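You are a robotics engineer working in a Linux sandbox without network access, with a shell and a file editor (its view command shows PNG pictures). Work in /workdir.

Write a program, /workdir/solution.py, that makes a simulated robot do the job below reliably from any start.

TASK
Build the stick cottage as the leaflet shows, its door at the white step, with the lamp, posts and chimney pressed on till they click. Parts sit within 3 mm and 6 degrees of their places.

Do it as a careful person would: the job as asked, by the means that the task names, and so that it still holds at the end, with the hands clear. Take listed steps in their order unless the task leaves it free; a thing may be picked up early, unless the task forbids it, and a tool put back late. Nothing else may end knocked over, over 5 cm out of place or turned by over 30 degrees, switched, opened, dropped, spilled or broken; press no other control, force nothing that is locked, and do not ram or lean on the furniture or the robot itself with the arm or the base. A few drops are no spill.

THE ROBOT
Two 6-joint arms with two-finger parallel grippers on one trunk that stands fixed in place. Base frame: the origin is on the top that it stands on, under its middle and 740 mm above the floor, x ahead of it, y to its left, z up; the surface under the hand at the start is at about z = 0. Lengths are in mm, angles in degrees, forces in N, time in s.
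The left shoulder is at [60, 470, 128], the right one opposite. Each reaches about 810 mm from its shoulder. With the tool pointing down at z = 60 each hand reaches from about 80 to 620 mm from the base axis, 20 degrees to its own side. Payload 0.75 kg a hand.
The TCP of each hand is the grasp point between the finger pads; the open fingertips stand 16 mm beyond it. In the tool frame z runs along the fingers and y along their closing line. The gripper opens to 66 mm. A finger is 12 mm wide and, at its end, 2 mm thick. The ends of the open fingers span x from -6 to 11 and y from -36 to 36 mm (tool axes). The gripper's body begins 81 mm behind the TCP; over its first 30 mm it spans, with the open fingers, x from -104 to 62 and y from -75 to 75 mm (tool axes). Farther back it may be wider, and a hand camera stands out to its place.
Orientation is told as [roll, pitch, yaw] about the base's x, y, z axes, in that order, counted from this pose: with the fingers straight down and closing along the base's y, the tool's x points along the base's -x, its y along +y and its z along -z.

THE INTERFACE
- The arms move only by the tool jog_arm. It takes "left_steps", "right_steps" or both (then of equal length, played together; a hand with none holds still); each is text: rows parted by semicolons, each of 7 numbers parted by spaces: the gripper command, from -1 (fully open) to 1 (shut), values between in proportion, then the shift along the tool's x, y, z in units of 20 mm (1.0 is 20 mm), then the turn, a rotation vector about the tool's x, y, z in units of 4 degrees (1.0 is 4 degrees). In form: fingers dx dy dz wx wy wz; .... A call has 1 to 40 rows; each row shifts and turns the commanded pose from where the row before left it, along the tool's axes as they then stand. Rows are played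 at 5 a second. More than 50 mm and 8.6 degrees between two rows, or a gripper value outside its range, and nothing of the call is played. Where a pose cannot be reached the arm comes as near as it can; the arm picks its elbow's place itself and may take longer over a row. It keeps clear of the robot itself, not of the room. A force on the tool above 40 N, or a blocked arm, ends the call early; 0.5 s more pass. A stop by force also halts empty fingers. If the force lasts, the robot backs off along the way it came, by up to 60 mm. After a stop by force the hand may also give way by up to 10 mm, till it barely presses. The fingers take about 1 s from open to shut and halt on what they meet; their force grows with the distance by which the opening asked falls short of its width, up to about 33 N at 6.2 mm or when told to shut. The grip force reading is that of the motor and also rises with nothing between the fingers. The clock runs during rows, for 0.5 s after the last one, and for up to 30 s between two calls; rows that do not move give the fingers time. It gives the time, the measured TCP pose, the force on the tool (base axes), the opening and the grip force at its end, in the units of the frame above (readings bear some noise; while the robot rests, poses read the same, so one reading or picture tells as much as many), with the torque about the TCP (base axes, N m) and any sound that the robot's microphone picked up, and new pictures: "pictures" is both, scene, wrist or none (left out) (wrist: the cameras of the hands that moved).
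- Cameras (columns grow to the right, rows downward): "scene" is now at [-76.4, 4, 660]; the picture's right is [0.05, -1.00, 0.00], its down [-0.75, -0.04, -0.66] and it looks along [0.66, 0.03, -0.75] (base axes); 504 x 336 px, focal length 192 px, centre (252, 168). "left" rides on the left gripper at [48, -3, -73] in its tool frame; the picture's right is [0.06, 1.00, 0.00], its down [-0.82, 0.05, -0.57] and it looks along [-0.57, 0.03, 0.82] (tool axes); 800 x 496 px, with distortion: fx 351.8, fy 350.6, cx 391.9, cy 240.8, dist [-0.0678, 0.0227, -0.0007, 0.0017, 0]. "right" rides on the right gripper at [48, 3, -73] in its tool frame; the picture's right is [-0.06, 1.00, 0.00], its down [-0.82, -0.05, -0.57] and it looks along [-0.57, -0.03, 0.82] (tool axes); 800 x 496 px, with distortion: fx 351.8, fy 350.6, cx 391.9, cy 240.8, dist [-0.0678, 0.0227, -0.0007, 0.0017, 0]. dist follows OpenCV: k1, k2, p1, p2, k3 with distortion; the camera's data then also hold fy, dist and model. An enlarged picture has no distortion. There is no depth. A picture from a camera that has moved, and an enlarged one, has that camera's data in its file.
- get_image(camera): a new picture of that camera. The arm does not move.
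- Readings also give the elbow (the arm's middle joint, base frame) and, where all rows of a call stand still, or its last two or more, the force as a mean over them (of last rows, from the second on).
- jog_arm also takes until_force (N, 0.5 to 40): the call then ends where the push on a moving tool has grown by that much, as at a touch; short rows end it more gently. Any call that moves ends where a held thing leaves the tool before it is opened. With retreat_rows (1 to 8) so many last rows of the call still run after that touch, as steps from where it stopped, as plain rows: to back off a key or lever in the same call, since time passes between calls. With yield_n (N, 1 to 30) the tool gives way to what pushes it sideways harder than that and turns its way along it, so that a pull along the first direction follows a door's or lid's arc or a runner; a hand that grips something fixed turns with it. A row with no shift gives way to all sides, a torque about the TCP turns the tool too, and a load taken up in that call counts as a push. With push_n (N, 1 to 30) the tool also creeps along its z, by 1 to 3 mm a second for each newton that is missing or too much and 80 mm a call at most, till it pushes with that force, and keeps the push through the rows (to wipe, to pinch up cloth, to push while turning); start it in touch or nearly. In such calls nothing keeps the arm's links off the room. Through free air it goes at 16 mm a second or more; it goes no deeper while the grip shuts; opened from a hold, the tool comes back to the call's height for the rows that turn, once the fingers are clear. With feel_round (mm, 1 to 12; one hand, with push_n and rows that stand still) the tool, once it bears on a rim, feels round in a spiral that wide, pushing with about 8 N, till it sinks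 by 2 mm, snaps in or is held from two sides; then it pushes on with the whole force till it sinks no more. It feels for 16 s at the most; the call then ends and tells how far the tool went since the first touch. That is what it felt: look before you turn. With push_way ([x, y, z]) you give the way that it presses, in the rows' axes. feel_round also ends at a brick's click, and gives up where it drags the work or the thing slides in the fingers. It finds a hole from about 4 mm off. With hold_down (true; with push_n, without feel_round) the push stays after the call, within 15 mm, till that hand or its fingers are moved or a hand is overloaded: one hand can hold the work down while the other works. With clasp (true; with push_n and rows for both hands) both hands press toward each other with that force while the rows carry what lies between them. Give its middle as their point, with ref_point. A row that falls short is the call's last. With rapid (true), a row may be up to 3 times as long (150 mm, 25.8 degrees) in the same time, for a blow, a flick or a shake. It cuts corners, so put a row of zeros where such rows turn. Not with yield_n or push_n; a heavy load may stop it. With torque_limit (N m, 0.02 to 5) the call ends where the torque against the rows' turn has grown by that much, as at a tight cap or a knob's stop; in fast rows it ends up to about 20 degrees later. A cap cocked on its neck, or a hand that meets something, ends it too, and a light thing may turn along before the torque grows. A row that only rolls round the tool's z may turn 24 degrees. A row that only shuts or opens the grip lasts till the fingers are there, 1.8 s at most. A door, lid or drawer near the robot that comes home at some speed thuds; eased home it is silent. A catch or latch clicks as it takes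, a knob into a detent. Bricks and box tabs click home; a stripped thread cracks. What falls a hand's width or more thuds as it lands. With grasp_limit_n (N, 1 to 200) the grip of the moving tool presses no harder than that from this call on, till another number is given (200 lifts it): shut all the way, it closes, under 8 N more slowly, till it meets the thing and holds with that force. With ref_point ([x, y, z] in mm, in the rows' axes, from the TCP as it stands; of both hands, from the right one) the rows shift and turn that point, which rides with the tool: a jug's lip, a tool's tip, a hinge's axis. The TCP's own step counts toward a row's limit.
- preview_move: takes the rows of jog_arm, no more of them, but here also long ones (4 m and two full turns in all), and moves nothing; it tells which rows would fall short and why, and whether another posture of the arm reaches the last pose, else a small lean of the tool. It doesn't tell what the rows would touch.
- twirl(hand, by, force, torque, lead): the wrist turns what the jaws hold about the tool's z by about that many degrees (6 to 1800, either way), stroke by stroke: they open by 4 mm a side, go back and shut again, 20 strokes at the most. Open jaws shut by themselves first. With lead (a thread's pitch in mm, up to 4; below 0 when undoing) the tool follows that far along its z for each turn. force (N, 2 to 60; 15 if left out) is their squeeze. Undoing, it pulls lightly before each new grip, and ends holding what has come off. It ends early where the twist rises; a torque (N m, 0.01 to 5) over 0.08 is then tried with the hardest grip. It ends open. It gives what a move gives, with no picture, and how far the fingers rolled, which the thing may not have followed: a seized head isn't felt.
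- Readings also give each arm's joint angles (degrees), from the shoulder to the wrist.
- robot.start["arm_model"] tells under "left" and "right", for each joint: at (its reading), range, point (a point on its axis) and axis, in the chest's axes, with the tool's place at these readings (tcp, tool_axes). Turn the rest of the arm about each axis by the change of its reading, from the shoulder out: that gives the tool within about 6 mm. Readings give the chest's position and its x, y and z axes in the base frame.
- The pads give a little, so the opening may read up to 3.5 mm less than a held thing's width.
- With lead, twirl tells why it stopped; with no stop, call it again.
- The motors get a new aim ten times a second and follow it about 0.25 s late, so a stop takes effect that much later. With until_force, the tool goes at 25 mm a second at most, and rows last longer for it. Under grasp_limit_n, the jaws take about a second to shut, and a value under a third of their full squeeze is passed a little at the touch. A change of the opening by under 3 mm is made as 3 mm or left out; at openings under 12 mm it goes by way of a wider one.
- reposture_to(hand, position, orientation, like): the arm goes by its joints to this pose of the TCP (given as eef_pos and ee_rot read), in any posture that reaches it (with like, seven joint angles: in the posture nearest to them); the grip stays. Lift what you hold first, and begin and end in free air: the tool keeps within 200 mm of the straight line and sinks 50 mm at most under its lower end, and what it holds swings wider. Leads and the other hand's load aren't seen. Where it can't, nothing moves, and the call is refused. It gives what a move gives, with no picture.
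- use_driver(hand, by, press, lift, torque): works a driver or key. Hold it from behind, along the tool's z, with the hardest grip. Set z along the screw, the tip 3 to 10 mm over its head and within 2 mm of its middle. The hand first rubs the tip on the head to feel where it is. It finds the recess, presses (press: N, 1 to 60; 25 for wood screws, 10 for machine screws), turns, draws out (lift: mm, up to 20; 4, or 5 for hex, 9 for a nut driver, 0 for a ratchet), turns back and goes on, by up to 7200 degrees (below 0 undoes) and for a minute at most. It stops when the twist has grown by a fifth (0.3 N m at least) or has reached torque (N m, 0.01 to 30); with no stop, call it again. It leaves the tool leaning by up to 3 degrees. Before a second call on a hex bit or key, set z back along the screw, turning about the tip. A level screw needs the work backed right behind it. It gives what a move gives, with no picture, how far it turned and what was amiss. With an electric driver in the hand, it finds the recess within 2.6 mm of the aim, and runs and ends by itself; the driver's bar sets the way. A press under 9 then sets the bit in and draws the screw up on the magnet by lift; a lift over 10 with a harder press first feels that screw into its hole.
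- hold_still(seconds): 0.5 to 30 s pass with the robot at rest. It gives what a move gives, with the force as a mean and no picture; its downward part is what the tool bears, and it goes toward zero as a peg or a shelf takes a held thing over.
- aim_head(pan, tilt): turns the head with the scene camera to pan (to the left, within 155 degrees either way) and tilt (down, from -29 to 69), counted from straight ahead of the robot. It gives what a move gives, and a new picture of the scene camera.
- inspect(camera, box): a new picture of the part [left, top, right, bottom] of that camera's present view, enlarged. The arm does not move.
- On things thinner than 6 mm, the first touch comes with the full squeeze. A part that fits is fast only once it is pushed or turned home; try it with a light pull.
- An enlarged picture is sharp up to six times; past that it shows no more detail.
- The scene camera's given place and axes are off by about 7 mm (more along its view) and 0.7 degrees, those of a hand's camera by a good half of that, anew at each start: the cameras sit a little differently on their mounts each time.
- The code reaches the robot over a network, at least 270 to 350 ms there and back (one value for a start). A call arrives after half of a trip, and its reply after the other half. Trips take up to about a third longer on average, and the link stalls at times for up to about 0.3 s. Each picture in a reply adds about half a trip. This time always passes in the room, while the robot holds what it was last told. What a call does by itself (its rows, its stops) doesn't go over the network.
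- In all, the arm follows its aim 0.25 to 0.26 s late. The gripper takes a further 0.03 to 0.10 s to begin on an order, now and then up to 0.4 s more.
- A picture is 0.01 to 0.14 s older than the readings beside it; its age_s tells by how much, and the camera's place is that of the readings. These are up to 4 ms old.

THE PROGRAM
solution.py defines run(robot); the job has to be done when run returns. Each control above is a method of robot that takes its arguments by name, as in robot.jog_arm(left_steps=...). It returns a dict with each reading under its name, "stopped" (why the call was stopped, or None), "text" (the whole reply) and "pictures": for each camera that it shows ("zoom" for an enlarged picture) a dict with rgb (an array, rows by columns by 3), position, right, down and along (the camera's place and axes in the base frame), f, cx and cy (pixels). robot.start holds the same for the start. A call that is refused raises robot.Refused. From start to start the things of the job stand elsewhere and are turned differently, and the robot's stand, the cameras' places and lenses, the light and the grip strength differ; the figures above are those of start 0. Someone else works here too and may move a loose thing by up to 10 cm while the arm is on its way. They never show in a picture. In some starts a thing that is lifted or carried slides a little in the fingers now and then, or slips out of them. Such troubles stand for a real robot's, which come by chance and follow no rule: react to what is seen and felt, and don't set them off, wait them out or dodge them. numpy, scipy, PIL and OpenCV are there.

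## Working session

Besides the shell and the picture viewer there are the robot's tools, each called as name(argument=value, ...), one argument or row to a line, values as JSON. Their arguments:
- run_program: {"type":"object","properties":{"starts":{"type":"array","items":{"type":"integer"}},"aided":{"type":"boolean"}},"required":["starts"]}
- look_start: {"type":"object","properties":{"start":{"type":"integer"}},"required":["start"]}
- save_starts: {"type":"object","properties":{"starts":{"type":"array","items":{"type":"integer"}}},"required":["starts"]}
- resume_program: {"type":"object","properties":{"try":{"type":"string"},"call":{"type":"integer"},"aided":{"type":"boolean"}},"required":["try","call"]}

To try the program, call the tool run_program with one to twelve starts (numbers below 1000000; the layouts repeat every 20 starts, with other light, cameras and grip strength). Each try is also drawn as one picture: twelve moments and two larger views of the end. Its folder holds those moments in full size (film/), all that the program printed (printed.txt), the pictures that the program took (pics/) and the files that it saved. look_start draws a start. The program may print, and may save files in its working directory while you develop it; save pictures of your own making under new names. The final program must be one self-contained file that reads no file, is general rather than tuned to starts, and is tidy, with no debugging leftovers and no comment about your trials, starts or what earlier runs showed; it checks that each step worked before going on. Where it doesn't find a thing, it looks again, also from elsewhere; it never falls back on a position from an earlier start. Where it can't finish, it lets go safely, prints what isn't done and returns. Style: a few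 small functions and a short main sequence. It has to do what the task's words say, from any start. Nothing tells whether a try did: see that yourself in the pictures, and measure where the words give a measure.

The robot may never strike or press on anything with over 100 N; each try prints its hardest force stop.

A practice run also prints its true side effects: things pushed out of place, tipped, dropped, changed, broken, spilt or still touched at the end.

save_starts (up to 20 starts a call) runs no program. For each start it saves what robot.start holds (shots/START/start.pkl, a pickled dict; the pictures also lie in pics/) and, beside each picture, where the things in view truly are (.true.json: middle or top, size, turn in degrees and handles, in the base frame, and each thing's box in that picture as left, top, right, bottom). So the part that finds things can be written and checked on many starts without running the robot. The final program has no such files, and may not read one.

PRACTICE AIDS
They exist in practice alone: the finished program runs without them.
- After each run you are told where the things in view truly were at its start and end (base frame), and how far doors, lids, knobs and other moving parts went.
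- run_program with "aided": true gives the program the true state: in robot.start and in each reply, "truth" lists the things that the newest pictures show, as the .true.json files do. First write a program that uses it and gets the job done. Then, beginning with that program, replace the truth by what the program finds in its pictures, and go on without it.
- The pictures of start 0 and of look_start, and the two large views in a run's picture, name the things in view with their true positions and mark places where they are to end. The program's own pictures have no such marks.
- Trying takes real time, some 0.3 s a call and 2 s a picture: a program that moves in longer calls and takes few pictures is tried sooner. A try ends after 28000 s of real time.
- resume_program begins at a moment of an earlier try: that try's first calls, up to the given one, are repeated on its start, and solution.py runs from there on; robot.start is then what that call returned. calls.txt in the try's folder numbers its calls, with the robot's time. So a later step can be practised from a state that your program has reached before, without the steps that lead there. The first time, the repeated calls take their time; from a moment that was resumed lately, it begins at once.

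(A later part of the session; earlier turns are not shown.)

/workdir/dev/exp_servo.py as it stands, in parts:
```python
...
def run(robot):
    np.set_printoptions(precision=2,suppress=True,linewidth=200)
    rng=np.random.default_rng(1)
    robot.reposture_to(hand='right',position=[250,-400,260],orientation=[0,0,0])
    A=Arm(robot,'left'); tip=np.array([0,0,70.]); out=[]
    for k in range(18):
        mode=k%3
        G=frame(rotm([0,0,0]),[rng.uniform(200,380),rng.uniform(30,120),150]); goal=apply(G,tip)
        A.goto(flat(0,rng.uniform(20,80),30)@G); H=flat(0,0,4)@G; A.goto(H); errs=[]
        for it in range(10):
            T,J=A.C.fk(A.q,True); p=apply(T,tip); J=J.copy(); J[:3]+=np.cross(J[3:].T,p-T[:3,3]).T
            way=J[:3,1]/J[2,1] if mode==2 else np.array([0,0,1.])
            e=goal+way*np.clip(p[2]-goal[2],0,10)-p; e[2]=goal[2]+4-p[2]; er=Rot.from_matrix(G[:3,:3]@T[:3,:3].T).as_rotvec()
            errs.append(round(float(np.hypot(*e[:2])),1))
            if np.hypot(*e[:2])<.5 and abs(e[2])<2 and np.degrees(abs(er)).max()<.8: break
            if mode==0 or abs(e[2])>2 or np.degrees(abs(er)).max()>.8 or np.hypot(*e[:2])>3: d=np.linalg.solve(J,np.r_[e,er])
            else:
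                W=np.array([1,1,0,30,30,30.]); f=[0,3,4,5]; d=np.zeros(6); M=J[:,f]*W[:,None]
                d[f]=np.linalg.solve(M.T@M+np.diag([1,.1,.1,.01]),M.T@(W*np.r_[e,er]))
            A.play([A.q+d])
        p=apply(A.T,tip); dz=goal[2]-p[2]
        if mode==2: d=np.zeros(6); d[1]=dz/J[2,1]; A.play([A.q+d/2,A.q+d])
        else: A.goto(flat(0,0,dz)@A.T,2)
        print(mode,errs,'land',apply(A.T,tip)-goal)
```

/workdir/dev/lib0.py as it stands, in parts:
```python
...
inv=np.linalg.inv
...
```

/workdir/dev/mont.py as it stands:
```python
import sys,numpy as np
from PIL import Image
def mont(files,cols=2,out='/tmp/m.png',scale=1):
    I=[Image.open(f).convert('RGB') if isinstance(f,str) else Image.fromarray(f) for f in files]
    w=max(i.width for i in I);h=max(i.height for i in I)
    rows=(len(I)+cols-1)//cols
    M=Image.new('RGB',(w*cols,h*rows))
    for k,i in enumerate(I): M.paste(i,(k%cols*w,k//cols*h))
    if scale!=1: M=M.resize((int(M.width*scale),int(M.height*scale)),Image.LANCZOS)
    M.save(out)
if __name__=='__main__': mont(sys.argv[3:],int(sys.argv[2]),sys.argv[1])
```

```bash
cd /workdir; cat > dev/p1_geometry.py <<'E'
"""Builds the stick cottage: lamp, four posts, four walls, roof and chimney, in the leaflet's order.

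All places are in the frame of the craft board (origin under its middle, x away from the robot, z up
from the table). The cameras find their own place from the grid printed on the board, and the parts
are measured by fitting their edges in the pictures.
"""
import cv2
import numpy as np
from numpy.linalg import inv, norm
from scipy.spatial import ConvexHull
from scipy.spatial.transform import Rotation


# ---------------------------------------------------------------- poses

def frame(turn=np.eye(3), place=(0, 0, 0)):
    pose = np.eye(4)
    pose[:3, :3], pose[:3, 3] = turn, place
    return pose


def twist(v):
    """The pose for a shift (mm) and a rotation vector (degrees)."""
    return frame(Rotation.from_rotvec(v[3:], degrees=True).as_matrix(), v[:3])


def at(x=0, y=0, z=0, yaw=0):
    return twist([x, y, z, 0, 0, yaw])


def step(a, b):
    """The shift and rotation vector that lead from pose a to pose b, in a's axes."""
    d = inv(a) @ b
    return np.r_[d[:3, 3], Rotation.from_matrix(d[:3, :3]).as_rotvec(degrees=True)]


def moved(pose, points):
    return np.asarray(points) @ pose[:3, :3].T + pose[:3, 3]


E
cat > dev/p2_shapes.py <<'E'
# ---------------------------------------------------------------- shapes

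def block(x0, x1, y0, y1, z0, z1):
    return [[(x0, y0, z), (x1, y0, z), (x1, y1, z), (x0, y1, z)] for z in (z0, z1)]


def square(width, z0, z1, x=0, y=0):
    return block(x - width / 2, x + width / 2, y - width / 2, y + width / 2, z0, z1)


def drum(*rims):
    angles = np.radians(np.arange(0, 360, 12))
    return [[(r * np.cos(a), r * np.sin(a), z) for a in angles] for r, z in rims]


class Shape:
    """Convex solids, each spanned by two rims, with points spread along their edges."""

    def __init__(self, *solids, spacing=2.5):
        solids = [np.array(s, float) for s in solids]
        self.corners = np.vstack([s.reshape(-1, 3) for s in solids])
        self.planes = [np.unique(ConvexHull(s.reshape(-1, 3)).equations.round(5), axis=0) for s in solids]
        edges = [(a, b) for s in solids for rim in s for a, b in zip(rim, np.roll(rim, 1, 0))]
        edges += [pair for s in solids if s.shape[1] <= 4 for pair in zip(*s)]
        points, tangents = [], []
        for a, b in edges:
            count = int(np.ceil(norm(b - a) / spacing))
            points += [a + (b - a) * (i + 0.5) / count for i in range(count)]
            tangents += [(b - a) / norm(b - a)] * count
        self.points, self.tangents = np.array(points), np.array(tangents)

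    def hides(self, pose, eye, points, margin=-0.2):
        """Which lines of sight from the eye to the points pass through the shape, grown by margin."""
        eye, points = moved(inv(pose), eye), moved(inv(pose), points)
        hidden = np.zeros(len(points), bool)
        for planes in self.planes:
            rate = (points - eye) @ planes[:, :3].T + 1e-9
            cross = (margin - planes[:, 3] - planes[:, :3] @ eye) / rate
            enter, leave = np.where(rate < 0, cross, 0).max(1), np.where(rate > 0, cross, 1).min(1)
            hidden |= np.maximum(enter, 0) < np.minimum(leave, 1)
        return hidden


BOARD_HALF, BOARD_TOP = np.array([150, 370]), 19
GRID_PITCH, GRID_PHASE = 20, np.array([0, 10])
POST_RACKS = [(45, 125), (-45, 125), (45, 180), (-45, 180)]
WALL_RACKS = [(62, 305), (-55, 245), (62, -315), (-55, -315)]
RACKS = Shape(*[square(27, 19, 31, x, y) for x, y in POST_RACKS],
              *[block(x - 46, x + 46, y - 7.5, y + 7.5, 19, 31) for x, y in WALL_RACKS])
PLOT = Shape(square(132, 0, 14), block(-65, -50.5, -16, 16, 14, 17), spacing=4)
LAMP = Shape(drum((20, 0), (20, 17)), drum((16.5, 17), (9, 24)))
POST = Shape(square(8, 0, 80), *[square(5.5, 0, 80, x, y) for x in (-5.25, 5.25) for y in (-5.25, 5.25)])
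WALL = Shape(block(-40.5, 40.5, -2, 2, 0, 70))
CHIMNEY = Shape(square(17.6, 0, 27), square(20.6, 27, 30), spacing=1.5)
ROOF = Shape([[(-56, y, 8), (56, y, 8), (0, y, 46)] for y in (-55, 55)],
             block(-3, 3, -18.5, 50, 44, 61), square(24, 36, 51, 0, -31), square(7, 51, 60, 0, -31))


E
cat > dev/p3_vision.py <<'E'
# ---------------------------------------------------------------- vision

class View:
    """A picture with its lens; pose is the camera's place in the board's frame once that is known."""

    def __init__(self, picture):
        self.rgb = np.asarray(picture["rgb"], np.float32)
        self.focal = picture["f"]
        self.lens = np.array([[self.focal, 0, picture["cx"]],
                              [0, picture.get("fy", self.focal), picture["cy"]], [0, 0, 1]], float)
        self.dist = np.array(picture.get("dist", np.zeros(5)), float)
        axes = np.array([picture["right"], picture["down"], picture["along"]]).T
        self.read = frame(Rotation.from_matrix(axes).as_matrix(), picture["position"])
        self.pose = None
        red, green, blue = cv2.split(cv2.GaussianBlur(self.rgb, (0, 0), 1.2))
        self.blue = (blue > 1.08 * red + 2) & (blue > 0.92 * green)
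        soft = cv2.GaussianBlur(np.sqrt(self.rgb + 10), (0, 0), 0.8)
        self.slopes = [cv2.Scharr(soft, -1, *axis) / 32 for axis in ((1, 0), (0, 1))]

    def pixels(self, points):
        """Where points of the board's frame show; those out of view lie far off the picture."""
        p = moved(inv(self.pose), points)
        x, y = np.clip(p[:, :2] / np.maximum(p[:, 2:], 1e-3), -1.6, 1.6).T
        k1, k2, p1, p2, k3 = self.dist
        r = x * x + y * y
        gain = 1 + r * (k1 + r * (k2 + r * k3))
        bent = np.c_[x * gain + 2 * p1 * x * y + p2 * (r + 2 * x * x), y * gain + p1 * (r + 2 * y * y) + 2 * p2 * x * y]
        return bent * np.diag(self.lens)[:2] + self.lens[:2, 2]

    def rays(self, pixels):
        """Lines of sight in the camera's axes."""
        flat = cv2.undistortPointsIter(np.asarray(pixels, float).reshape(-1, 1, 2), self.lens, self.dist,
                                       None, None, (cv2.TERM_CRITERIA_COUNT, 12, 0)).reshape(-1, 2)
        return np.c_[flat, np.ones(len(flat))]

    def on_level(self, pixels, z):
        """The points at height z that show at these pixels."""
        ways = self.rays(pixels) @ self.pose[:3, :3].T
        return self.pose[:3, 3] + ways * (z - self.pose[2, 3]) / np.minimum(ways[:, 2:], -1e-3)

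    def inside(self, pixels, border=4):
        return ((pixels > border) & (pixels < np.array(self.rgb.shape[1::-1]) - 1 - border)).all(1)


def grid_pieces(view, pose):
    """Pieces of the printed grid: rays to their points, the piece of each point, and the board axis
    that it runs along."""
    width = 1.4
    x = np.arange(-6, 7)
    bell = np.exp(-x * x / 2 / width ** 2) / (width * np.sqrt(2 * np.pi))
    kernels = [bell, bell * x / width ** 2, bell * (x * x - bell @ (x * x)) / width ** 4]
    grey = np.log(view.rgb.mean(2) + 10)
    gx, gy, xx, yy, xy = [cv2.sepFilter2D(grey, -1, kernels[i], kernels[j])
                          for i, j in ((1, 0), (0, 1), (2, 0), (0, 2), (1, 1))]
    unevenness = np.hypot((xx - yy) / 2, xy)
    ridge = np.maximum(unevenness - (xx + yy) / 2, 1e-9)
    angle = np.arctan2(2 * xy, xx - yy) / 2
    offset = (gy * np.cos(angle) - gx * np.sin(angle)) / ridge
    board = cv2.erode(view.blue.astype(np.uint8), np.ones((7, 7)), borderValue=0) > 0
    if board.sum() < 3000:
        return None
    line = board & (abs(offset) < 0.55) & (ridge > 0.4 * np.percentile(ridge[board], 95)) & (unevenness > 0.35 * ridge)
    rows, columns = np.nonzero(line)
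    tangent = np.c_[np.cos(angle[line]), np.sin(angle[line])]
    pixels = np.c_[columns, rows] + tangent[:, ::-1] * [-1, 1] * offset[line][:, None]
    rays = view.rays(pixels)
    normals = np.cross(rays, view.rays(pixels + tangent)) @ pose[:3, :3].T
    along = (abs(normals[:, 1]) < abs(normals[:, 0])).astype(int)
    piece = np.zeros(len(rays), int)
    for axis in (0, 1):
        spots = rows[along == axis], columns[along == axis]
        mask = np.zeros(line.shape, np.uint8)
        mask[spots] = 1
        piece[along == axis] = 2 * cv2.connectedComponents(cv2.dilate(mask, np.ones((2, 2))))[1][spots] + axis
    long = np.bincount(piece)[piece] >= 10
    return (rays[long], np.unique(piece[long], return_inverse=True)[1], along[long]) if long.sum() > 200 else None


def lock_on_grid(pose, rays, piece, along):
    """A rough camera pose, up to whole cells: its turn from the lines' directions, its height from their
    spacing and its place from their phase."""
    pose = pose.copy()
    moments = np.zeros((piece.max() + 1, 3, 3))
    np.add.at(moments, piece, rays[:, :, None] * rays[:, None, :])
    spread, axes = np.linalg.eigh(moments)
    ways = np.eye(3)[along[np.unique(piece, return_index=True)[1]]]
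    trust = np.minimum(spread[:, 1] / np.percentile(spread[:, 1], 80), 1)
    for scale in (0.2, 0.15, 0.1, 0.07, 0.05, 0.03, 0.03, 0.02, 0.02):
        normals = axes[:, :, 0] @ pose[:3, :3].T
        miss, slope = (normals * ways).sum(1), np.cross(normals, ways)
        weighted = slope.T * trust / (1 + (miss / scale) ** 2) ** 2
        turn = np.linalg.solve(weighted @ slope + 1e-3 * np.eye(3), -weighted @ miss)
        pose[:3, :3] = Rotation.from_rotvec(turn).as_matrix() @ pose[:3, :3]
    sights = rays @ pose[:3, :3].T
    spots = (sights * np.eye(3)[1 - along]).sum(1) / -sights[:, 2]
    heights = (pose[2, 3] - BOARD_TOP) * np.linspace(0.85, 1.15, 121)
    waves = np.exp(2j * np.pi / GRID_PITCH * heights[:, None] * spots) @ np.eye(2)[1 - along]
    best = abs(waves).sum(1).argmax()
    pose[2, 3] = BOARD_TOP + heights[best]
    pose[:2, 3] += wrapped(GRID_PHASE - np.angle(waves[best]) / 2 / np.pi * GRID_PITCH - pose[:2, 3])
    return pose


def wrapped(length):
    return (length + GRID_PITCH / 2) % GRID_PITCH - GRID_PITCH / 2


def settle_on_grid(pose, rays, along, focal):
    """The camera pose near this one that puts the points on the grid, and the share of them that it does."""
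    pose, across = pose.copy(), np.eye(3)[1 - along]
    for scale in (5, 4, 3, 2, 1.5, 1, 1, 0.7, 0.7, 0.7):
        sights = rays @ pose[:3, :3].T
        depth = (BOARD_TOP - pose[2, 3]) / sights[:, 2]
        spots = sights * depth[:, None]
        slope = across - np.outer((sights * across).sum(1) / sights[:, 2], [0, 0, 1])
        in_pixels = focal / depth / norm(slope, axis=1)
        miss = wrapped(((spots + pose[:3, 3]) * across).sum(1) - GRID_PHASE[1 - along]) * in_pixels
        slope = np.c_[slope, np.cross(spots, slope)] * in_pixels[:, None]
        weighted = slope.T / (1 + (miss / scale) ** 2) ** 2
        change = np.linalg.solve(weighted @ slope + 1e-3 * np.eye(6), -weighted @ miss)
        pose = frame(Rotation.from_rotvec(change[3:]).as_matrix() @ pose[:3, :3], pose[:3, 3] + change[:3])
    return pose, min(np.mean(abs(miss[along == axis]) < 1) if (along == axis).sum() > 40 else 0 for axis in (0, 1))


def right_cell(view, things):
    """Shifts the camera by whole cells till the blue in the picture lies where the board should be bare."""
    pixels = np.mgrid[6:view.rgb.shape[1]:14, 6:view.rgb.shape[0]:14].reshape(2, -1).T
    spots = view.on_level(pixels[view.blue[pixels[:, 1], pixels[:, 0]]], BOARD_TOP)
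    shifts = [np.array([i, j, 0]) * GRID_PITCH for i in range(-2, 3) for j in range(-2, 3)]

    def wrongly_blue(shift):
        covered = (abs(spots + shift)[:, :2] > BOARD_HALF).any(1)
        for shape, pose in things:
            covered |= shape.hides(pose, view.pose[:3, 3] + shift, spots + shift)
        return covered.sum() + norm(shift) / 5

    view.pose = at(*min(shifts, key=wrongly_blue)) @ view.pose


def locate(view, guess, things=None):
    """Sets the camera's pose from the grid and tells whether that worked; else the guess stays. With things
    to go by, the guess may be some cells off."""
    view.pose = guess
    pieces = grid_pieces(view, guess)
    if pieces is None:
        return False
    rays, _, along = pieces
    pose, share = max((settle_on_grid(start, rays, along, view.focal) for start in (guess, lock_on_grid(guess, *pieces))),
                      key=lambda found: found[1])
    if share < 0.8 or norm(step(guess, pose)[3:]) > 12:
        return False
    view.pose = pose
    if things:
        right_cell(view, things)
    else:
        aim = guess[:3, 2] * (BOARD_TOP - guess[2, 3]) / guess[2, 2] + guess[:3, 3]
        slip = (moved(pose @ inv(guess), aim) - aim)[:2]
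        view.pose = at(*(wrapped(slip) - slip)) @ pose
    return True


def edge_marks(view, shape, pose, pivot, others, reach):
    """For each visible edge point: how it moves across its edge (pixels per mm and degree about the pivot),
    and the offsets and strengths of the picture's edges that lie within reach (mm) of it."""
    points, eye = moved(pose, shape.points), view.pose[:3, 3]
    pixels = view.pixels(points)
    tangent = view.pixels(moved(pose, shape.points + shape.tangents)) - pixels
    scale = view.focal / norm(points - eye, axis=1)
    seen = view.inside(pixels) & (norm(tangent, axis=1) > 0.12 * scale) & ~shape.hides(pose, eye, points)
    for other, place in others:
        seen &= ~other.hides(place, eye, points)
    if not seen.any():
        return np.zeros((0, 6)), np.zeros((0, 6)), np.zeros((0, 6))
    points, pixels, tangent = points[seen], pixels[seen], tangent[seen] / norm(tangent[seen], axis=1)[:, None]
    normal = tangent[:, ::-1] * [-1, 1]
    slope = np.array([((view.pixels(moved(pivot @ twist(0.1 * unit) @ inv(pivot), points)) - pixels) * normal).sum(1) / 0.1
                      for unit in np.eye(6)]).T
    span = int(np.clip(reach * scale[seen].mean(), 5, 40))
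    path = (pixels[:, None] + np.arange(-span, span + 1)[:, None] * normal[:, None]).astype(np.float32)
    gx, gy = [cv2.remap(s, path[..., 0], path[..., 1], cv2.INTER_LINEAR) for s in view.slopes]
    across, lengthwise = [norm(gx * d[:, :1, None] + gy * d[:, 1:, None], axis=2) for d in (normal, tangent)]
    before, here, after = across[:, :-2], across[:, 1:-1], across[:, 2:]
    strength = np.maximum(here - 1.5 * lengthwise[:, 1:-1] - 0.05, 0) * ((here > before) & (here >= after))
    offset = np.arange(1 - span, span) + (before - after) / np.minimum(2 * (before - 2 * here + after), -1e-6)
    best = np.argsort(-strength, axis=1)[:, :6]
    strength = np.take_along_axis(strength, best, 1)
    return slope, np.take_along_axis(offset, best, 1).clip(-span, span), strength / (strength + 0.4)


def fit(shape, pose, doubt, views, others=(), pivot=np.eye(4)):
    """Fits the shape's edges to the views. doubt is how far it may lie from pose (mm and degrees, along the
    axes of pivot, a frame on the shape). Gives the pose, and the share of its edges that were found there."""
    doubt, change, share = np.array(doubt, float), np.zeros(6), 0
    first = pose
    for tries, widths in ((80, (5, 3.5, 2.5, 1.8, 1.3, 1, 1)), (1, (1.5, 1, 0.8, 0.8)), (1, (1, 0.7, 0.7))):
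        reach = 2 + (tries > 1) * 2 * (doubt[:3].max() + doubt[3:].max() / 2)
        marks = [edge_marks(view, shape, pose, pose @ pivot, others, reach) for view in views]
        slope, offset, strength = map(np.vstack, zip(*marks))
        if len(slope) < 12:
            return first, 0
        trials = np.random.default_rng(0).normal(size=(tries, 6)) * doubt * np.linspace(0, 1.3, tries)[:, None]
        for width in widths:
            match = strength * np.exp(-0.5 * ((offset - (trials @ slope.T)[..., None]) / width) ** 2)
            total = match.sum(2) + 0.08
            weighted = slope.T * (match.sum(2) / total)[:, None] * 0.3 / width ** 2
            pull = ((match * offset).sum(2) / total) @ slope * 0.3 / width ** 2 - change / doubt ** 2
            trials = np.linalg.solve(weighted @ slope + np.diag(doubt ** -2), pull[..., None])[..., 0]
        best = (0.3 * np.log(total).sum(1) - 0.5 * (((trials + change) / doubt) ** 2).sum(1)).argmax()
        change, share = change + trials[best], np.mean(total[best] > 0.2)
        pose = pose @ pivot @ twist(trials[best]) @ inv(pivot)
    return pose, share


E
cat > dev/dbg.py <<'E'
def overlay(view,items,others=(),scale=1,crop=None,size=None):
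    I=cv2.resize(view.rgb.astype(np.uint8),None,fx=scale,fy=scale,interpolation=cv2.INTER_CUBIC); allp=[]
    for (shape,pose),col in zip(items,[(0,255,0),(255,0,255),(0,255,255),(255,255,0)]*6):
        P=moved(pose,shape.points); eye=view.pose[:3,3]; ok=~shape.hides(pose,eye,P)
        for o,pl in others: ok&=~o.hides(pl,eye,P)
        px=view.pixels(P); ok&=view.inside(px); allp.append(px[ok])
        for u in px[ok]: cv2.circle(I,tuple(int(round(x)) for x in ((u+.5)*scale-.5)*16),int(14*max(1,scale/2.5)),col,-1,cv2.LINE_AA,4)
    if crop and len(allp[0]):
        lo,hi=allp[0].min(0),allp[0].max(0); c=(lo+hi)/2*scale; r=max(hi-lo)*scale/2+crop*scale
        I=cv2.getRectSubPix(I,(int(2*r),int(2*r)),tuple(float(x) for x in c))
    if size: I=cv2.resize(I,(size,int(size*I.shape[0]/I.shape[1])),interpolation=cv2.INTER_AREA)
    return I
E
cat dev/p1_geometry.py dev/p2_shapes.py dev/p3_vision.py dev/dbg.py > dev/v1.py
cat > /tmp/t6.py <<'E'
from v1 import *; import pickle,time,json
from mont import mont
np.set_printoptions(precision=2,suppress=True,linewidth=200)
things=[(RACKS,at()),(PLOT,at(z=19)),(LAMP,at(-90,-150,19)),(CHIMNEY,at(-90,-235,19)),(ROOF,at(45,-195,19))]+[(POST,at(*p,19)) for p in POST_RACKS]+[(WALL,at(*p,19)) for p in WALL_RACKS]
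log=pickle.load(open('/tmp/geo.pkl','rb')); B=at(367,-6,0,1.0); O=[]
for i,k in ((0,1),(12,5),(15,6),(22,9),(25,3),(27,2),(30,2),(32,4),(35,4),(38,4),(41,4),(19,10)):
    v=View(log[i]['pic']); t=time.time(); ok=locate(v,inv(B)@v.read,things); t1=time.time()
    s,p=things[k]; q,share=fit(s,p@at(2,-2,0,2),[3,3,.01,.01,.01,3],[v]); print(i,ok,step(log[i]['T'],v.pose),step(p,q),round(share,2),round(t1-t,2),round(time.time()-t1,2))
    O.append(overlay(v,[(s,q)],scale=3,crop=10,size=400))
mont(O,4,'/tmp/a.png')
E
./py /tmp/t6.py
```

```text
0 True [ 0.    0.01  0.01  0.01 -0.   -0.  ] [ 0.34  0.08  0.   -0.    0.    0.08] 0.82 0.24 0.02
12 True [-0.    0.02  0.01  0.01  0.   -0.  ] [-0.27  0.07 -0.   -0.   -0.    0.02] 0.74 0.22 0.04
15 True [-0.    0.03  0.01  0.01 -0.   -0.  ] [-0.13  0.28 -0.    0.    0.    0.08] 0.78 0.19 0.04
22 True [ 0.01  0.03  0.01  0.01 -0.   -0.  ] [ 0.11 -0.04 -0.    0.   -0.    0.01] 0.9 0.28 0.02
25 True [ 0.02  0.04  0.01  0.01 -0.   -0.  ] [-0.16  0.06  0.    0.   -0.    0.17] 0.88 0.34 0.02
27 True [ 0.01 -0.01 -0.01 -0.   -0.   -0.  ] [-0.2  -0.24 -0.    0.   -0.    1.91] 0.42 0.37 0.04
30 True [ 0. -0. -0.  0. -0. -0.] [-0.03  0.03  0.   -0.   -0.    1.36] 0.55 0.37 0.03
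32 True [ 0.01  0.06  0.02  0.02  0.   -0.  ] [ 0.11  0.13 -0.    0.   -0.   -0.04] 0.49 0.17 0.05
35 True [-0.03  0.01 -0.01  0.    0.01  0.  ] [-0.31 -2.51  0.   -0.    0.   -0.19] 0.41 0.3 0.07
38 True [-0.03  0.    0.01 -0.    0.01  0.  ] [-0.06 -1.7   0.   -0.   -0.   -0.16] 0.4 0.29 0.07
41 True [-0.  0. -0.  0.  0. -0.] [ 0.   -0.59  0.   -0.   -0.   -0.13] 0.49 0.31 0.07
19 True [ 0.  0.  0.  0. -0. -0.] [ 1.77 -0.09  0.    0.    0.    0.41] 0.71 0.31 0.02
```

View /tmp/a.png

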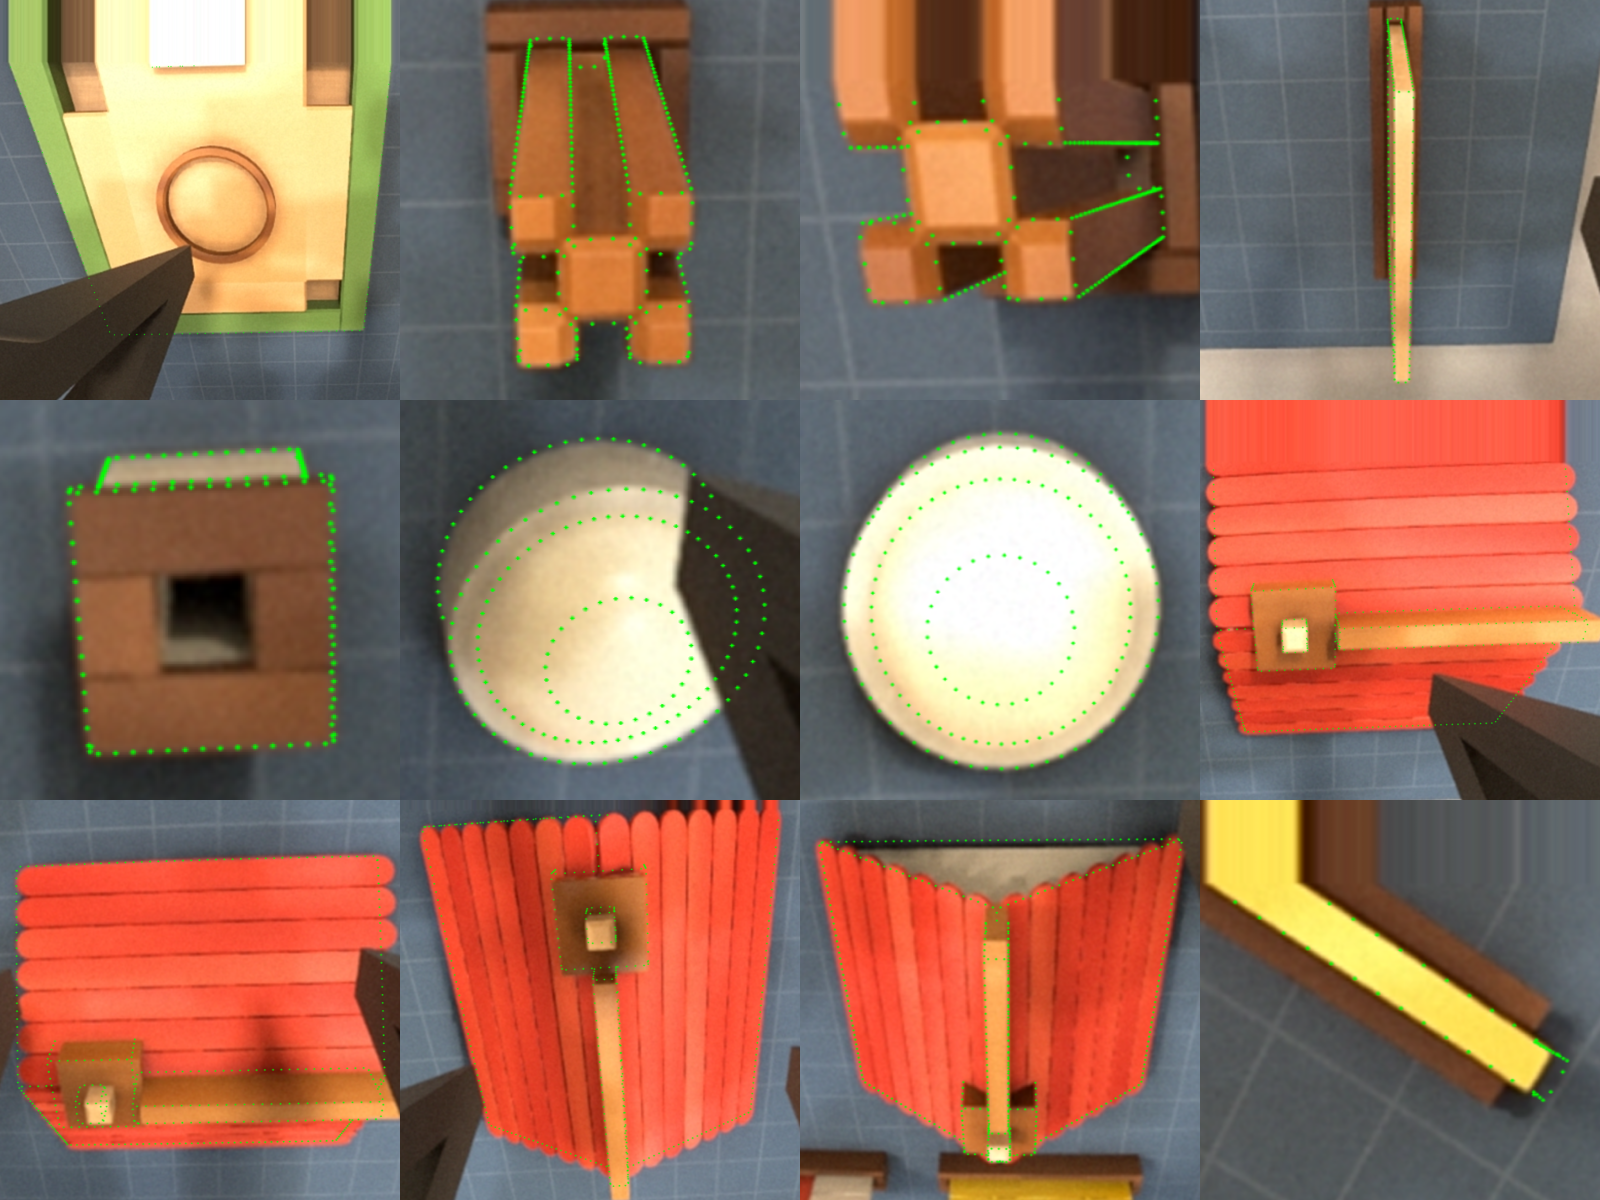

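```bash
cd /workdir; ls; ls dev runs; cat py; cat dev/p1_geometry.py dev/p2_shapes.py
```

```text
dev
pics
py
runs
shots
solution.py
start0
dev:
arm0.py
base0.py
dbg.py
exp_servo.py
geo.py
kin0.py
lib0.py
mont.py
p1_geometry.py
p2_shapes.py
p3_vision.py
plot.py
v1.py
vis0.py

runs:
002_start1
003_start0
004_start0
005_start0
006_start0
006_start1
006_start5
007_start5
008_start5
009_start5
#!/bin/bash
PYTHONPATH=$PYTHONPATH:/workdir/dev:/workdir exec python3 "$@"
"""Builds the stick cottage: lamp, four posts, four walls, roof and chimney, in the leaflet's order.

All places are in the frame of the craft board (origin under its middle, x away from the robot, z up
from the table). The cameras find their own place from the grid printed on the board, and the parts
are measured by fitting their edges in the pictures.
"""
import cv2
import numpy as np
from numpy.linalg import inv, norm
from scipy.spatial import ConvexHull
from scipy.spatial.transform import Rotation


# ---------------------------------------------------------------- poses

def frame(turn=np.eye(3), place=(0, 0, 0)):
    pose = np.eye(4)
    pose[:3, :3], pose[:3, 3] = turn, place
    return pose


def twist(v):
    """The pose for a shift (mm) and a rotation vector (degrees)."""
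    return frame(Rotation.from_rotvec(v[3:], degrees=True).as_matrix(), v[:3])


def at(x=0, y=0, z=0, yaw=0):
    return twist([x, y, z, 0, 0, yaw])


def step(a, b):
    """The shift and rotation vector that lead from pose a to pose b, in a's axes."""
    d = inv(a) @ b
    return np.r_[d[:3, 3], Rotation.from_matrix(d[:3, :3]).as_rotvec(degrees=True)]


def moved(pose, points):
    return np.asarray(points) @ pose[:3, :3].T + pose[:3, 3]


# ---------------------------------------------------------------- shapes

def block(x0, x1, y0, y1, z0, z1):
    return [[(x0, y0, z), (x1, y0, z), (x1, y1, z), (x0, y1, z)] for z in (z0, z1)]


def square(width, z0, z1, x=0, y=0):
    return block(x - width / 2, x + width / 2, y - width / 2, y + width / 2, z0, z1)


def drum(*rims):
    angles = np.radians(np.arange(0, 360, 12))
    return [[(r * np.cos(a), r * np.sin(a), z) for a in angles] for r, z in rims]


class Shape:
    """Convex solids, each spanned by two rims, with points spread along their edges."""

    def __init__(self, *solids, spacing=2.5):
        solids = [np.array(s, float) for s in solids]
        self.corners = np.vstack([s.reshape(-1, 3) for s in solids])
        self.planes = [np.unique(ConvexHull(s.reshape(-1, 3)).equations.round(5), axis=0) for s in solids]
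        edges = [(a, b) for s in solids for rim in s for a, b in zip(rim, np.roll(rim, 1, 0))]
        edges += [pair for s in solids if s.shape[1] <= 4 for pair in zip(*s)]
        points, tangents = [], []
        for a, b in edges:
            count = int(np.ceil(norm(b - a) / spacing))
            points += [a + (b - a) * (i + 0.5) / count for i in range(count)]
            tangents += [(b - a) / norm(b - a)] * count
        self.points, self.tangents = np.array(points), np.array(tangents)

    def hides(self, pose, eye, points, margin=-0.2):
        """Which lines of sight from the eye to the points pass through the shape, grown by margin."""
        eye, points = moved(inv(pose), eye), moved(inv(pose), points)
        hidden = np.zeros(len(points), bool)
        for planes in self.planes:
            rate = (points - eye) @ planes[:, :3].T + 1e-9
            cross = (margin - planes[:, 3] - planes[:, :3] @ eye) / rate
            enter, leave = np.where(rate < 0, cross, 0).max(1), np.where(rate > 0, cross, 1).min(1)
            hidden |= np.maximum(enter, 0) < np.minimum(leave, 1)
        return hidden


BOARD_HALF, BOARD_TOP = np.array([150, 370]), 19
GRID_PITCH, GRID_PHASE = 20, np.array([0, 10])
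POST_RACKS = [(45, 125), (-45, 125), (45, 180), (-45, 180)]
WALL_RACKS = [(62, 305), (-55, 245), (62, -315), (-55, -315)]
RACKS = Shape(*[square(27, 19, 31, x, y) for x, y in POST_RACKS],
              *[block(x - 46, x + 46, y - 7.5, y + 7.5, 19, 31) for x, y in WALL_RACKS])
PLOT = Shape(square(132, 0, 14), block(-65, -50.5, -16, 16, 14, 17), spacing=4)
LAMP = Shape(drum((20, 0), (20, 17)), drum((16.5, 17), (9, 24)))
POST = Shape(square(8, 0, 80), *[square(5.5, 0, 80, x, y) for x in (-5.25, 5.25) for y in (-5.25, 5.25)])
WALL = Shape(block(-40.5, 40.5, -2, 2, 0, 70))
CHIMNEY = Shape(square(17.6, 0, 27), square(20.6, 27, 30), spacing=1.5)
ROOF = Shape([[(-56, y, 8), (56, y, 8), (0, y, 46)] for y in (-55, 55)],
             block(-3, 3, -18.5, 50, 44, 61), square(24, 36, 51, 0, -31), square(7, 51, 60, 0, -31))
```

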